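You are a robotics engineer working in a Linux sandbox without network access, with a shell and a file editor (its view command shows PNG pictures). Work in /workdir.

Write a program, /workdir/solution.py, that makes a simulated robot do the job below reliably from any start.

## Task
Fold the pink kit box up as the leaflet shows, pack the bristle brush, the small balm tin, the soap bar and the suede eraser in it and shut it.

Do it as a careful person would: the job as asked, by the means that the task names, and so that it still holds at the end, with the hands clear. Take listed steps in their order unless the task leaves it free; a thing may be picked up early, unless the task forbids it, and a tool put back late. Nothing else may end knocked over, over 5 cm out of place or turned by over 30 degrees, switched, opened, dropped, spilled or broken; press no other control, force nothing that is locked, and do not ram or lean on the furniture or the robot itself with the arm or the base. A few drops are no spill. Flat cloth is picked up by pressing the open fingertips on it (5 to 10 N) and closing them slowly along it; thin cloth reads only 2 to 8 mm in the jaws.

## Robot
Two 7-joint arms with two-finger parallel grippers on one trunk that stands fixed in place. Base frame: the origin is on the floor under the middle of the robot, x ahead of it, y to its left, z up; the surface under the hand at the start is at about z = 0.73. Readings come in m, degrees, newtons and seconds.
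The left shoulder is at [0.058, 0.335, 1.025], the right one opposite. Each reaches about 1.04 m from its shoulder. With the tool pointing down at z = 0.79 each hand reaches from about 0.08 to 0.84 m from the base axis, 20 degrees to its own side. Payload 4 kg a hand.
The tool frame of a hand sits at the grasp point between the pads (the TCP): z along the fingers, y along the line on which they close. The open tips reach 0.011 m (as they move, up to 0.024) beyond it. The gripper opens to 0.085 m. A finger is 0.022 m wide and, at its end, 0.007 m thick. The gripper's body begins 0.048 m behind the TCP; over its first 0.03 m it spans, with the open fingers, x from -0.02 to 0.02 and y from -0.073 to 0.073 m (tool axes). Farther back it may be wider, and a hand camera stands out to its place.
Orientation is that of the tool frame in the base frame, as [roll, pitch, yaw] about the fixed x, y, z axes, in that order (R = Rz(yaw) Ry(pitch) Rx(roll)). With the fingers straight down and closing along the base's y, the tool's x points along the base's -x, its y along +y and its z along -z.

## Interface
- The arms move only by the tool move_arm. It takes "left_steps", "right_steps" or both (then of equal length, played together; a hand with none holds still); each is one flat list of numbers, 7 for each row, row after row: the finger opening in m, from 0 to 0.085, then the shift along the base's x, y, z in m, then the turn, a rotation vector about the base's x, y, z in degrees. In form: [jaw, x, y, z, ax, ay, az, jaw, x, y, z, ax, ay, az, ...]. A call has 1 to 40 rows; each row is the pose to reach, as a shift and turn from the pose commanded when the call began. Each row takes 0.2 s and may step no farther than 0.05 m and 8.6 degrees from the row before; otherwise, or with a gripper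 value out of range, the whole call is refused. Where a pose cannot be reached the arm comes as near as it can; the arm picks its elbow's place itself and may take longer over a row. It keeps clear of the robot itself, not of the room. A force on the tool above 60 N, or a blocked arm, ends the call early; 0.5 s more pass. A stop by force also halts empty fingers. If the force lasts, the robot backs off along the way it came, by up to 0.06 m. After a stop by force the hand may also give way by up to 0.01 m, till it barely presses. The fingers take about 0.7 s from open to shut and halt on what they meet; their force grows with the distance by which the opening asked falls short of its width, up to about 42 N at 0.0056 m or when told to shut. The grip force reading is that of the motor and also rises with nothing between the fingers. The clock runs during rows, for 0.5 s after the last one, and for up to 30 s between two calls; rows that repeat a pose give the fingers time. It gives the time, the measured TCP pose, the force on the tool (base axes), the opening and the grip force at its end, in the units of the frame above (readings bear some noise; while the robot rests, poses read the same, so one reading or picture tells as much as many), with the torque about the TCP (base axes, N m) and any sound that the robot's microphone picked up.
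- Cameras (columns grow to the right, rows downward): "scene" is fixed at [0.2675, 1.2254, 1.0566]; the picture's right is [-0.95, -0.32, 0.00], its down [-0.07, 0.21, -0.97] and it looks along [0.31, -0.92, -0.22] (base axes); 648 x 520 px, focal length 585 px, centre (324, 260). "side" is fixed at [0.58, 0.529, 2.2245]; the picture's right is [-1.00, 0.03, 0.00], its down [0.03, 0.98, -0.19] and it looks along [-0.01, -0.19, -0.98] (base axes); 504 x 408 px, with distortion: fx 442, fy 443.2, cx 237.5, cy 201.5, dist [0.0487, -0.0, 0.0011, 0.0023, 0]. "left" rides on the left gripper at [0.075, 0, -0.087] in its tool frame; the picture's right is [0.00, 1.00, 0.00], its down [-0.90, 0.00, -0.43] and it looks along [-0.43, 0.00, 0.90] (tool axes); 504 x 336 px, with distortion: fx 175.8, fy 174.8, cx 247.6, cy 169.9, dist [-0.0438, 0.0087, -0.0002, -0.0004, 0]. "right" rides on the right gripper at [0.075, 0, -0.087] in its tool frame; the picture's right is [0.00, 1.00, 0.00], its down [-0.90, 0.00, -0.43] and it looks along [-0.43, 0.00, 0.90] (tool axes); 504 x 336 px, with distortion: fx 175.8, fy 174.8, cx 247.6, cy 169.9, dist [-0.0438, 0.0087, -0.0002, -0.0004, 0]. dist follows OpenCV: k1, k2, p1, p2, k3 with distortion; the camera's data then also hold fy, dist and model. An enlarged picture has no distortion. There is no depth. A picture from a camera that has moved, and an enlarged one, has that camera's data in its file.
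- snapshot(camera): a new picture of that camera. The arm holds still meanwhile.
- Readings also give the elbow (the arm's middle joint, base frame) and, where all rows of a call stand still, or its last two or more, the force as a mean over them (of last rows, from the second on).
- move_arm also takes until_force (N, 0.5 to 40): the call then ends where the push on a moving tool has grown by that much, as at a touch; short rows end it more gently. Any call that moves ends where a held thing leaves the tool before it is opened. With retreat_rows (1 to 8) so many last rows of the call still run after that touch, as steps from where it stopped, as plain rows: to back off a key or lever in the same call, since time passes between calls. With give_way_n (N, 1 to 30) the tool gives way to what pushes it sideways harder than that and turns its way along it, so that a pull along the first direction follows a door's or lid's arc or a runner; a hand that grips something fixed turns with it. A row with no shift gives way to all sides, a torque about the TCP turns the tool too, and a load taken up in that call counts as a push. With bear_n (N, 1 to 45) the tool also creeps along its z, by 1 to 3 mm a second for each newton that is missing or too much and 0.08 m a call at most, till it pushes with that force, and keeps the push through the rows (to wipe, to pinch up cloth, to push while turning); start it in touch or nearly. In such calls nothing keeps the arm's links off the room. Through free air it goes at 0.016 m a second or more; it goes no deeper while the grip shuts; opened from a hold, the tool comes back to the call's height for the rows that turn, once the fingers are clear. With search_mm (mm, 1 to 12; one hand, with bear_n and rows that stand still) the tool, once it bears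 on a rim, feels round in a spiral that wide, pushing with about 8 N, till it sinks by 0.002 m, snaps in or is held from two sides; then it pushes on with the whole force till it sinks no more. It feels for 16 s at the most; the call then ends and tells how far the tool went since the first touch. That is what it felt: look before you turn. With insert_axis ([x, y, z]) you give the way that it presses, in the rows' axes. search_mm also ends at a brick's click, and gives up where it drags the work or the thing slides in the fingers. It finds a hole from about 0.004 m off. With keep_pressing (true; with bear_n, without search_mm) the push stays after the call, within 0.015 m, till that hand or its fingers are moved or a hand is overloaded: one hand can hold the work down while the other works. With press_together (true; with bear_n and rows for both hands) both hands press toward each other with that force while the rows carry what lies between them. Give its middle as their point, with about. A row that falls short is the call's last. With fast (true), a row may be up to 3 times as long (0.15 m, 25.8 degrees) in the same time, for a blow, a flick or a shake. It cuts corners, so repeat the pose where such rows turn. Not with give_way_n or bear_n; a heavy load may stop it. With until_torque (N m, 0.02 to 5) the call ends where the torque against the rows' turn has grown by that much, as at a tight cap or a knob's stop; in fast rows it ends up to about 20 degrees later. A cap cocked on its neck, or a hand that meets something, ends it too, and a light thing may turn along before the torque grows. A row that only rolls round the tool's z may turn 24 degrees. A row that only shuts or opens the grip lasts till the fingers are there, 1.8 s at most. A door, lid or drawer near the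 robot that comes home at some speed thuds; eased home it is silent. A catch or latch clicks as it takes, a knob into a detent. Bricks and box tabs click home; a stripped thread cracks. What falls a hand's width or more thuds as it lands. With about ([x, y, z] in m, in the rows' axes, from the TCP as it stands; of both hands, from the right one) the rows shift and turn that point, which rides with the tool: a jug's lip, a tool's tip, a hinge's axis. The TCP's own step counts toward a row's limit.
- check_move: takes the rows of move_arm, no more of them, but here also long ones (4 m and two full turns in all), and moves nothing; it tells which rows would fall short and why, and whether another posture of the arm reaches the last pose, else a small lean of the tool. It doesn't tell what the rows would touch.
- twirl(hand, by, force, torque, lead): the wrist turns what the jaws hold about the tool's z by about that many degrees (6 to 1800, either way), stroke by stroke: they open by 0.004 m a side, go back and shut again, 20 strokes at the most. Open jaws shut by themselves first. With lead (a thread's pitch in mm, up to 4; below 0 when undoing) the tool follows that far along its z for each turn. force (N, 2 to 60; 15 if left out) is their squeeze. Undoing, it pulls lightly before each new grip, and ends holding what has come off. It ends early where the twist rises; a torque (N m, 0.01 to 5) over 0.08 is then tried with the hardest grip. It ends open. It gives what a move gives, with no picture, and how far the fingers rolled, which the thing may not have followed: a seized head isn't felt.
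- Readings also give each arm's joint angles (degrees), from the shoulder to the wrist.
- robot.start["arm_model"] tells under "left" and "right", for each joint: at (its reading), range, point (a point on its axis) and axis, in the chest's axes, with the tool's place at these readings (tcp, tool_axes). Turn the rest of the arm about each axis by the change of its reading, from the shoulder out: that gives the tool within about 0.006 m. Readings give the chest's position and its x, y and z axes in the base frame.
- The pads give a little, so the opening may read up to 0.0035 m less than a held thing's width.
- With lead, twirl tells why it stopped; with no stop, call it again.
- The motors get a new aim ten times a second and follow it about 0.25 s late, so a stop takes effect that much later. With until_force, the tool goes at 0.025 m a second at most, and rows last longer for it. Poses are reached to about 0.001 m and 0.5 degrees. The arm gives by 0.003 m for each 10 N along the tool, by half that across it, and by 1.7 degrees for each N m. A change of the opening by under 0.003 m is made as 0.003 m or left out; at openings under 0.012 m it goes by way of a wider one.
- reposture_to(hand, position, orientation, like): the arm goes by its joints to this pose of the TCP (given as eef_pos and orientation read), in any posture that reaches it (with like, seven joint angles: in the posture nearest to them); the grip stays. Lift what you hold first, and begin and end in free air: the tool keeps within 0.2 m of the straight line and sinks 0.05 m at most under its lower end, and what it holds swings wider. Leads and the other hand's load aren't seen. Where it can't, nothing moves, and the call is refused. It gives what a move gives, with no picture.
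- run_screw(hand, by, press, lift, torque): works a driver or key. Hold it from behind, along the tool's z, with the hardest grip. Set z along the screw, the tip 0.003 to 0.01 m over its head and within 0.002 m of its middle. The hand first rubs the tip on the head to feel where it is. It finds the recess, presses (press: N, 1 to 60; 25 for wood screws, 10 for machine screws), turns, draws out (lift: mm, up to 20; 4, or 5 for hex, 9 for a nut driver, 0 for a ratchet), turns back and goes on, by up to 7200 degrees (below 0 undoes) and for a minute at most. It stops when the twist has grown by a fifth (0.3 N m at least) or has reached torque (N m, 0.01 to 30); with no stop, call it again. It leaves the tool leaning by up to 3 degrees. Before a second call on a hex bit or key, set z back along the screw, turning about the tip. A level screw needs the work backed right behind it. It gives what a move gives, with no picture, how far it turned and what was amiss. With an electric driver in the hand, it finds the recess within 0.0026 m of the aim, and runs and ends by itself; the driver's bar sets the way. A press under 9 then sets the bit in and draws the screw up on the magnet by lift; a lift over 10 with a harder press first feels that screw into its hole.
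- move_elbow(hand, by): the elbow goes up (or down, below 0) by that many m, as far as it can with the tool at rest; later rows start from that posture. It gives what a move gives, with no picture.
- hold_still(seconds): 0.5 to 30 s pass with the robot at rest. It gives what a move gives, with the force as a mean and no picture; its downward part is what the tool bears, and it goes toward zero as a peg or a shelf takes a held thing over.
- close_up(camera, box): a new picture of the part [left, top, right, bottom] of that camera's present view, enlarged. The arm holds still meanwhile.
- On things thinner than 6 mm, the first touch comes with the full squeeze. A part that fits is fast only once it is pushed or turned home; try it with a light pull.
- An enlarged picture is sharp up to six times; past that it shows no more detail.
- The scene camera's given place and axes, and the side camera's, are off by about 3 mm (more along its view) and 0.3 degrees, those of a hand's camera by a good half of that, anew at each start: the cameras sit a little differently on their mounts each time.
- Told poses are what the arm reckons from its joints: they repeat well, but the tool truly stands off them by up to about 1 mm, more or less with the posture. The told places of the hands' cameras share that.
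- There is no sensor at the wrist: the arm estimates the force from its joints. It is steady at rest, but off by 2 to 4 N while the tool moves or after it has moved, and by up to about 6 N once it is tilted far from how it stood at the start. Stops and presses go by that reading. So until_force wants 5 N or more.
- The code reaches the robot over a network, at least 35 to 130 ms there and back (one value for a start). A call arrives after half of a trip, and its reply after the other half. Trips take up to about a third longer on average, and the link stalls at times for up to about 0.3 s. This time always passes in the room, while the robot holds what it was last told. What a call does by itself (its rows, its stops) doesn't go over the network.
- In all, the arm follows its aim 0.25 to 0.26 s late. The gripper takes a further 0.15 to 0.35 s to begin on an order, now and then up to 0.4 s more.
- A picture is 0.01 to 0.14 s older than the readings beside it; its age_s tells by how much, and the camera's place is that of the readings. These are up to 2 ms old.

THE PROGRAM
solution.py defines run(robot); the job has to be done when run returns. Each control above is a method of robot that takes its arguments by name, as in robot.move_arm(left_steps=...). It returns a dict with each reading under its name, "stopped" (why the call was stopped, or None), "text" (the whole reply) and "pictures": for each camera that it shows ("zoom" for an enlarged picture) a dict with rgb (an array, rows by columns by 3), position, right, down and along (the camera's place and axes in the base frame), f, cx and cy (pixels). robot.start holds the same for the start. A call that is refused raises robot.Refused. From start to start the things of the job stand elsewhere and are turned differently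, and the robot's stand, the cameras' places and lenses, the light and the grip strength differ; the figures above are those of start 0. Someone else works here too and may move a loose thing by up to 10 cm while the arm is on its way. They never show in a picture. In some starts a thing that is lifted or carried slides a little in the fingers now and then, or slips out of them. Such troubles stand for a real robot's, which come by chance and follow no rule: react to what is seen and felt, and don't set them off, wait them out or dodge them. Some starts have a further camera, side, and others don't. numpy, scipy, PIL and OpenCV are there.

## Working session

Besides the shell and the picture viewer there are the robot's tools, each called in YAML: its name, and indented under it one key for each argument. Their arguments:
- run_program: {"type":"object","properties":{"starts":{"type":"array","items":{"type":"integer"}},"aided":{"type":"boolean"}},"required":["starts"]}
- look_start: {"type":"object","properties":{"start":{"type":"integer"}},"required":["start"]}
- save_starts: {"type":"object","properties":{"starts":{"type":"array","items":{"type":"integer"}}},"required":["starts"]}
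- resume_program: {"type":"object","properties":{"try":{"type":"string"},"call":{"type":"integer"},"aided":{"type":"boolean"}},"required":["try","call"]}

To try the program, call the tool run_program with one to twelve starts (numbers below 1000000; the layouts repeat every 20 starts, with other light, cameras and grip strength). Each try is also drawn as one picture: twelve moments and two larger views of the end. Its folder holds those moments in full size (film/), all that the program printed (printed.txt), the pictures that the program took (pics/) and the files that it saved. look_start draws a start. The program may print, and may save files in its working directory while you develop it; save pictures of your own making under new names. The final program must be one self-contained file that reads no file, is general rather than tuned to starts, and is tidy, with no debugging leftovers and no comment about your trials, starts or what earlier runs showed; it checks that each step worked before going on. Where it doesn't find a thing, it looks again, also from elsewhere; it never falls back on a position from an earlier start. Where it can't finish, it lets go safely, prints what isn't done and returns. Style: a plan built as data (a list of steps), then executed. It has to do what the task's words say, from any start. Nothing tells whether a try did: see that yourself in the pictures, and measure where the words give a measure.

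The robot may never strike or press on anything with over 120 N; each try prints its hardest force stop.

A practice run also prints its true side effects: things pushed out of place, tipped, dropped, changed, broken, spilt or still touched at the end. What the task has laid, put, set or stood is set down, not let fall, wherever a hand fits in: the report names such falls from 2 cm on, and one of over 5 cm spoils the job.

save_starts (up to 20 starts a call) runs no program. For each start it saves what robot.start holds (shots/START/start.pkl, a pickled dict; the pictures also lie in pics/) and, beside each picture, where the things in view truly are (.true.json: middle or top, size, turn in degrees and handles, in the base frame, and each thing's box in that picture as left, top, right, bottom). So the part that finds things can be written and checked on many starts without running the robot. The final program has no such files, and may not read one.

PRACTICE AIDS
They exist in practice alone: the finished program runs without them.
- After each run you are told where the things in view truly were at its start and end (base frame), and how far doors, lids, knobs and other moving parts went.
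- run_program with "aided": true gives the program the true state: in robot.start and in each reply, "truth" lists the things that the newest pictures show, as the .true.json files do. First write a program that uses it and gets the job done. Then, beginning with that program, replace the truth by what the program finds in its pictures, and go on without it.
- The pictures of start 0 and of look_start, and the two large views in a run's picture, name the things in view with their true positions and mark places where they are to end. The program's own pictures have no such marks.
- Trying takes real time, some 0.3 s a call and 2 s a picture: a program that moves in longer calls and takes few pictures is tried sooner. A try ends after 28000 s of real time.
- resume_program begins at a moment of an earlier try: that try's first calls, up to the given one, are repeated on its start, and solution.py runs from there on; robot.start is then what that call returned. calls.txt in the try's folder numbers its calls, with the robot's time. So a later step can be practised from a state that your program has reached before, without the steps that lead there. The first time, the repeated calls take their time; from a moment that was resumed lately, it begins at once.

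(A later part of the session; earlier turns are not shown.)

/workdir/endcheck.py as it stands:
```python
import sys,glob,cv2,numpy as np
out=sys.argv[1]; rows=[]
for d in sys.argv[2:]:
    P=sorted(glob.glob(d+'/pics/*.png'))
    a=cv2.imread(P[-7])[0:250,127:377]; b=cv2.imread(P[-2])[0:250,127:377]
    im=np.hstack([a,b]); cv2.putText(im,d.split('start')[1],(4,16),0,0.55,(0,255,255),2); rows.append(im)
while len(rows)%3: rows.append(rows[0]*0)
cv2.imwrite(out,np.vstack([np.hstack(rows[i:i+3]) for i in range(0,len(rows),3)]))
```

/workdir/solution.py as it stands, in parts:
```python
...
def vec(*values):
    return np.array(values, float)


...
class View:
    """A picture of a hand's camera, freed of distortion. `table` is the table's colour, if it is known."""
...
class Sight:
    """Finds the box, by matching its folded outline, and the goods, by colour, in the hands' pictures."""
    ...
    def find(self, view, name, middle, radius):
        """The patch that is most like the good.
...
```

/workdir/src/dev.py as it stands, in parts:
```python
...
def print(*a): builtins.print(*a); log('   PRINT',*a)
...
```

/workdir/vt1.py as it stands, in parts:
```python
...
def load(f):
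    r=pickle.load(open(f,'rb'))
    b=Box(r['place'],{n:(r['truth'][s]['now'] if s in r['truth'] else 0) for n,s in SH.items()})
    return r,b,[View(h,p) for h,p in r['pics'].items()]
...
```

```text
truly, parts that move: pink kit box front wall turns from 90 (shut) to 0 (open) degrees: -0 at the start, -0.1 to 90.7 on the way, 89.4 at the end; pink kit box wall top turns from 90 (shut) to 0 (open) degrees: -0 at the start, -0 to 89.2 on the way, 86.8 at the end; pink kit box left side turns from 90 (shut) to 0 (open) degrees: 0 at the start, 0 to 136 on the way, 89.5 at the end; pink kit box right side turns from 90 (shut) to 0 (open) degrees: 0 at the start, 0 to 137 on the way, 89.5 at the end; pink kit box inner wall turns from 90 (shut) to 0 (open) degrees: 0 at the start, 0 to 134.3 on the way, 92.4 at the end; pink kit box back wall turns from 90 (shut) to 0 (open) degrees: -0 at the start, -1.8 to 90.5 on the way, 90.2 at the end; pink kit box left front ear turns from 90 (shut) to 0 (open) degrees: -0 at the start, -2.6 to 172 on the way, 89.6 at the end; pink kit box right front ear turns from 90 (shut) to 0 (open) degrees: -0 at the start, -4.2 to 172 on the way, 89.6 at the end
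The box is folded, packed and shut.

start 409: the program ran to its end; ended at 678 s after 360 calls; force stops 0; side effects: none; picture: runs/133_start409/film.png
truly, at the start (base frame, m): pink kit box middle [0.562, 0.262, 0.731], turned -92.0 degrees; bristle brush middle [0.605, -0.06, 0.749], turned -90.0 degrees; pink kit box inside top [0.563, 0.262, 0.733], turned -92.0 degrees; small balm tin middle [0.53, 0.005, 0.748], turned -90.0 degrees; soap bar middle [0.525, -0.088, 0.748], turned -86.0 degrees; suede eraser middle [0.452, -0.03, 0.747], turned -95.0 degrees; pink kit box left side middle [0.565, 0.378, 0.731], turned to 0.0 degrees (shut 90.0, open 0.0); pink kit box left front ear middle [0.463, 0.382, 0.731], turned to -0.0 degrees (shut 90.0, open 0.0); pink kit box front wall middle [0.46, 0.266, 0.731], turned to -0.0 degrees (shut 90.0, open 0.0); pink kit box wall top middle [0.432, 0.267, 0.731], turned to -0.0 degrees (shut 90.0, open 0.0); pink kit box inner wall middle [0.405, 0.267, 0.731], turned to 0.0 degrees (shut 90.0, open 0.0); pink kit box left back ear middle [0.666, 0.375, 0.731], turned to 0.0 degrees (shut 90.0, open 0.0); pink kit box back wall middle [0.663, 0.259, 0.731], turned to -0.0 degrees (shut 90.0, open 0.0); goods board middle [0.53, -0.04, 0.734], turned -90.0 degrees; pink kit box right side middle [0.558, 0.146, 0.731], turned to 0.0 degrees (shut 90.0, open 0.0); pink kit box right front ear middle [0.455, 0.15, 0.731], turned to -0.0 degrees (shut 90.0, open 0.0)
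truly, at the end (base frame, m): pink kit box middle [0.436, 0.268, 0.731], turned -92.0 degrees; bristle brush middle [0.467, 0.299, 0.743], turned -92.0 degrees; pink kit box inside top [0.438, 0.268, 0.733], turned -92.0 degrees; small balm tin middle [0.412, 0.307, 0.742], turned -91.0 degrees; soap bar middle [0.413, 0.229, 0.742], turned -92.0 degrees; suede eraser middle [0.466, 0.22, 0.741], turned -92.0 degrees; pink kit box right lid wing middle [0.435, 0.18, 0.758], turned to 87.8 degrees (shut 90.0, open 0.0); pink kit box right side middle [0.433, 0.176, 0.756], turned to 89.5 degrees (shut 90.0, open 0.0); pink kit box lid middle [0.441, 0.268, 0.777], turned to 92.2 degrees (shut 90.0, open 0.0); pink kit box left lid wing middle [0.442, 0.355, 0.758], turned to 87.8 degrees (shut 90.0, open 0.0); pink kit box left back ear middle [0.511, 0.329, 0.756], turned to 91.7 degrees (shut 90.0, open 0.0); pink kit box left side middle [0.439, 0.359, 0.756], turned to 89.5 degrees (shut 90.0, open 0.0); pink kit box right back ear middle [0.507, 0.201, 0.756], turned to 90.5 degrees (shut 90.0, open 0.0); pink kit box wall top middle [0.363, 0.27, 0.781], turned to 87.0 degrees (shut 90.0, open 0.0); pink kit box right front ear middle [0.36, 0.208, 0.756], turned to 89.6 degrees (shut 90.0, open 0.0); pink kit box back wall middle [0.512, 0.265, 0.756], turned to 90.4 degrees (shut 90.0, open 0.0)
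truly, parts that move: pink kit box left side turns from 90 (shut) to 0 (open) degrees: 0 at the start, 0 to 135.7 on the way, 89.5 at the end; pink kit box left front ear turns from 90 (shut) to 0 (open) degrees: -0 at the start, -2.1 to 171.7 on the way, 89.6 at the end; pink kit box front wall turns from 90 (shut) to 0 (open) degrees: -0 at the start, -0.1 to 90.8 on the way, 89.4 at the end; pink kit box wall top turns from 90 (shut) to 0 (open) degrees: -0 at the start, -0 to 88.3 on the way, 87 at the end; pink kit box inner wall turns from 90 (shut) to 0 (open) degrees: 0 at the start, 0 to 136 on the way, 92.2 at the end; pink kit box left back ear turns from 90 (shut) to 0 (open) degrees: 0 at the start, -2.1 to 172 on the way, 91.7 at the end; pink kit box back wall turns from 90 (shut) to 0 (open) degrees: -0 at the start, -3.3 to 90.6 on the way, 90.4 at the end; pink kit box right side turns from 90 (shut) to 0 (open) degrees: 0 at the start, 0 to 136.9 on the way, 89.5 at the end
fold the right ears in: the right back ear stands at 75 degrees
The box is folded, packed and shut.
```

```bash
cd /workdir && sed -i 's/a=cv2.imread(P\[-7\])/a=cv2.imread(P[-9 if d.endswith("388") else -7])/' endcheck.py && python3 endcheck.py /workdir/check_133.png runs/133_start*; ls runs/133_start388/pics | grep png | tail -12; sed -n '290,318p' runs/133_start388/calls.txt | tr '\n' ';'; python3 - <<'E'
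import glob,cv2,numpy as np,json
P=sorted(glob.glob('/workdir/runs/133_start388/pics/*.png'))
S=[P[-11],P[-10],P[-8],P[-7],P[-6],P[-5]]
ims=[]
for p in S:
    im=cv2.imread(p); cv2.putText(im,p.split('/')[-1],(4,16),0,0.55,(0,255,255),2); ims.append(im); print(p[-14:],np.round(json.load(open(p[:-3]+'json'))['position'],3))
cv2.imwrite('/workdir/check_388.png',np.vstack([np.hstack(ims[0::2]),np.hstack(ims[1::2])]))
E
```

```text
338_right.png
340_right.png
366_left.png
367_right.png
369_left.png
370_right.png
392_left.png
393_right.png
412_left.png
413_right.png
419_left.png
420_right.png
290 525.9 s move_arm;291 526.0 s snapshot;292 529.8 s move_arm;293 532.7 s move_arm;294 534.8 s move_arm;295 534.9 s snapshot;296 535.0 s snapshot;297 539.7 s move_arm;298 539.8 s snapshot;299 546.0 s move_arm;300 547.0 s move_arm;301 548.0 s move_arm;302 548.7 s move_arm;303 552.5 s move_arm;304 556.9 s move_arm;305 557.9 s move_arm;306 564.8 s move_arm;307 566.9 s move_arm;308 568.3 s move_arm;309 569.8 s move_arm;310 571.1 s move_arm;311 572.7 s move_arm;312 574.2 s move_arm;313 575.6 s move_arm;314 577.0 s move_arm;315 578.5 s move_arm;316 579.9 s move_arm;317 581.4 s move_arm;318 583.4 s move_arm;/340_right.png [0.427 0.109 0.971]
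s/366_left.png [0.464 0.304 1.032]
s/369_left.png [0.44  0.315 1.032]
/370_right.png [ 0.456 -0.067  1.029]
s/392_left.png [0.441 0.314 1.032]
/393_right.png [ 0.455 -0.066  1.03 ]
```

View /workdir/check_133.png

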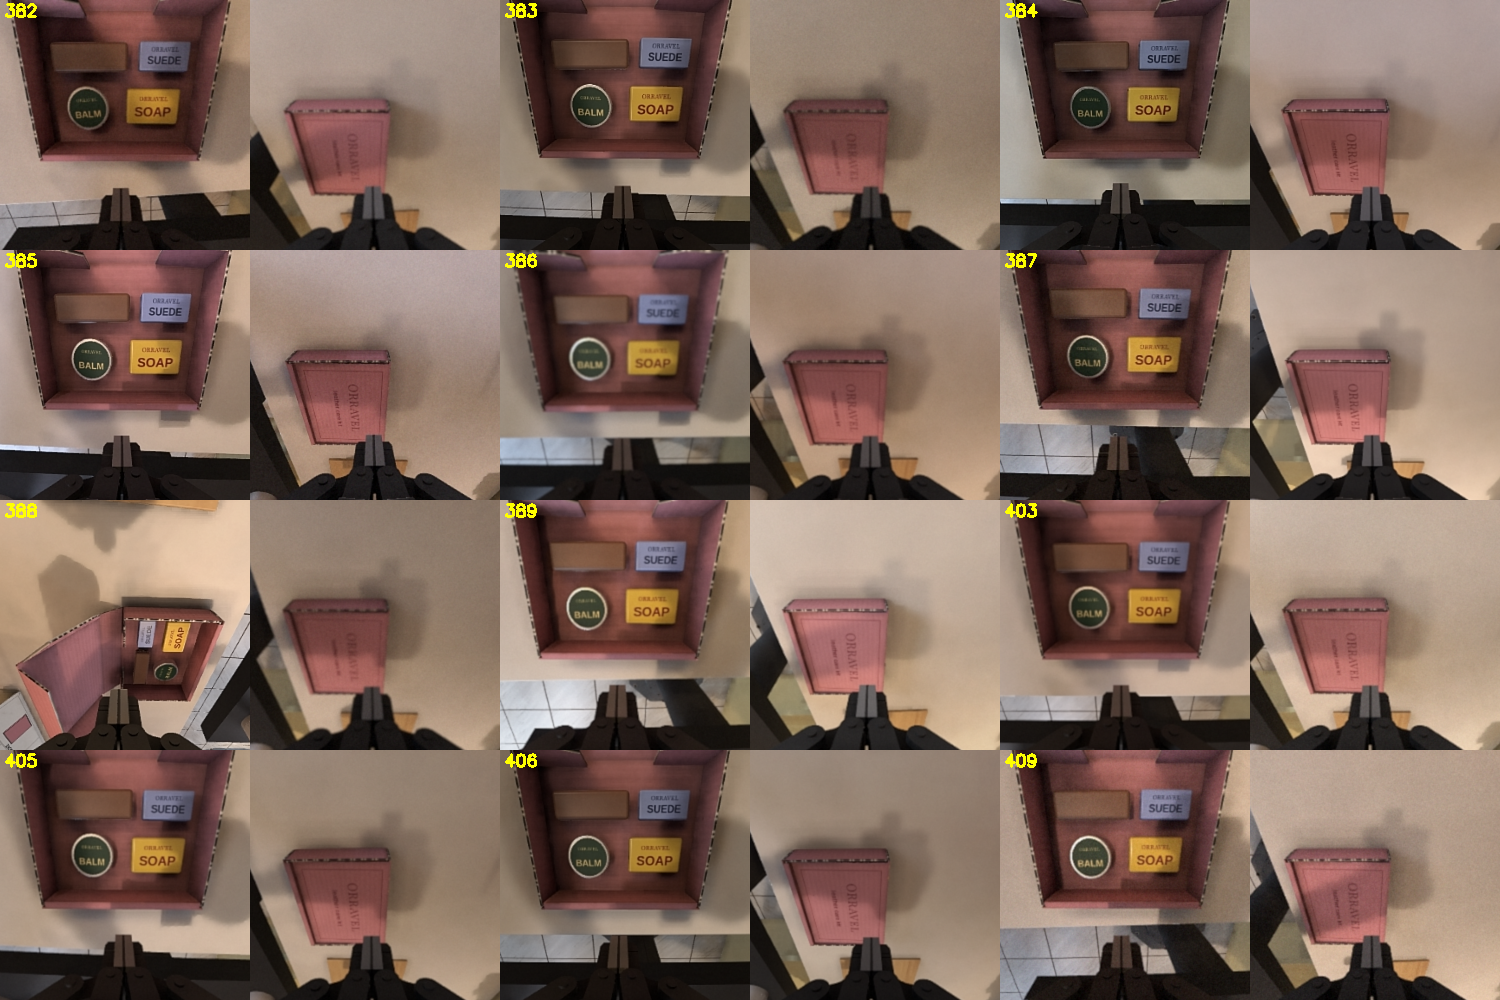

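View /workdir/check_388.png

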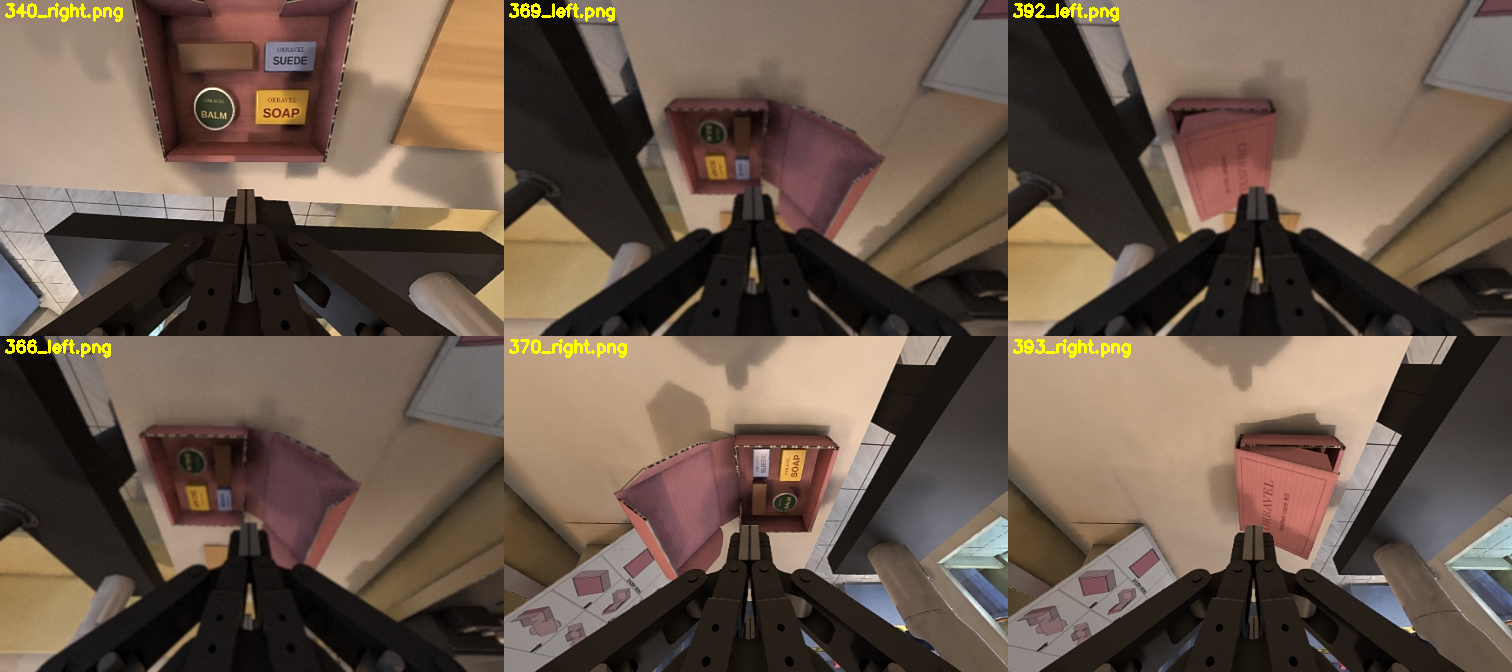

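```bash
cd /workdir && cat > emptygrip.py <<'E'
import glob,json,cv2,numpy as np,importlib.util
sp=importlib.util.spec_from_file_location('s','solution.py'); S=importlib.util.module_from_spec(sp); sp.loader.exec_module(S)
np.set_printoptions(precision=0,suppress=True)
for d,name in (('132_start372','bristle brush'),('132_start377','soap bar'),('132_start379','small balm tin'),('133_start382','small balm tin'),('133_start385','small balm tin'),('133_start386','soap bar'),('133_start389','soap bar'),('133_start405','small balm tin')):
    table={}; out=[]
    for p in sorted(glob.glob(f'runs/{d}/pics/*.png')):
        hand=p.split('_')[-1][:-4]
        if hand not in S.HANDS: continue
        j=json.load(open(p[:-3]+'json')); j['rgb']=cv2.imread(p)[...,::-1]; z=j['position'][2]
        if z>1.02:
            last=(hand,j); table[hand]=j; continue
        if int(p.split('/')[-1][:3])<200: continue
        v=S.View(hand,j,S.View(hand,table[hand]).table)
        f=S.Sight().find(v,name,S.vec(*j['position'][:2],S.TABLE+S.BOARD),0.2)
        if f.fault<S.FLAT: out.append(f"{p.split('/')[-1][:3]}:{f.place[0]*1000:.0f},{f.place[1]*1000:.0f}"+('*' if np.linalg.norm(f.place-j['position'][:2])<0.01 else ''))
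    print(d[-3:],name,' '.join(out[:11]))
E
OMP_NUM_THREADS=1 python3 emptygrip.py; cmp solution.py v/solution_132.py && echo "solution.py = file that was run"; grep -nE '#dev|truth|open\(|pickle|sleep' solution.py; grep -n '#' solution.py | cut -c1-150
```

```text
372 bristle brush 269:552,-209 271:556,-209* 283:528,-160 285:530,-158* 298:547,-171 300:550,-169* 313:448,144 322:452,147 330:448,146 348:445,145 365:445,146
377 soap bar 270:425,-189 272:428,-189 287:424,-189 289:427,-184 304:425,-189 306:425,-190* 318:504,-183 320:509,-183* 326:330,108 334:334,114 344:337,107
379 small balm tin 272:432,-95 274:431,-96 289:432,-96 291:431,-93* 303:506,-148 305:504,-147* 318:331,192 336:330,191 353:330,192
382 small balm tin 270:481,-44 273:480,-45 288:480,-44 290:480,-44* 302:545,-71 304:543,-72* 317:408,258 335:406,257 352:406,258
385 small balm tin 270:431,-145 272:431,-145 287:430,-145 289:430,-145* 301:503,-152 303:502,-151* 316:358,141 334:356,140 351:356,140
386 soap bar 273:475,-285 275:479,-284 290:475,-285 293:472,-283 308:475,-285 310:475,-286* 328:457,-208 330:455,-204* 341:478,-206 343:477,-204* 356:385,13
389 soap bar 275:526,-89 277:528,-89 292:526,-89 294:526,-84 309:526,-89 311:526,-90* 323:594,-42 325:596,-42* 339:423,232 349:427,226 356:421,232
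405 small balm tin 271:427,-148 273:428,-148 288:428,-148 291:432,-148* 302:500,-203 304:505,-203* 317:365,136 336:362,135 353:362,135
solution.py = file that was run
20:# The joint angles for a look at the box: with the elbows this far out, the arms keep clear of each other.
179:# ---------------------------------------------------------------- the things
184:# size: length, width and height; patch: the coloured part of the top; spot, heading: how it goes into the box
274:# ---------------------------------------------------------------- sight
276:# Colours are the pinkness and the warmth of log RGB, as against the table; shade hardly changes them.
282:# fault: how much a patch differs in size from the top of the good that lies flat
285:# What the gripper hides from its own camera, as (down, right) over the focal length
497:# ---------------------------------------------------------------- the work
500:# Where the goods are looked for: the hand's x, y and heading, and the middle and half size of the area, by the box
545:    # ---- moving
607:    # ---- looking
657:    # ---- folding
783:        else:  # the inner wall is creased already and would land on the ears: the near finger goes first
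931:    # ---- packing
977:        known = seen if is_round(name) and not lies(name, seen) else UNSEEN  # a tin on edge shows only from aside
980:            for aside in np.roll((0, 0.05), self.attempt):  # a highlight may hide a colour from one place
1103:            slid = self.attempt < 2 and self.has_slid(hand, name)  # one that lies on its side always seems so
1120:    # ---- shutting
1171:# ---------------------------------------------------------------- the plan
1173:# Afterwards the card has to rest at `folds`, {panel: (least, usual, most angle)}; `check` tells what else is amiss.
```

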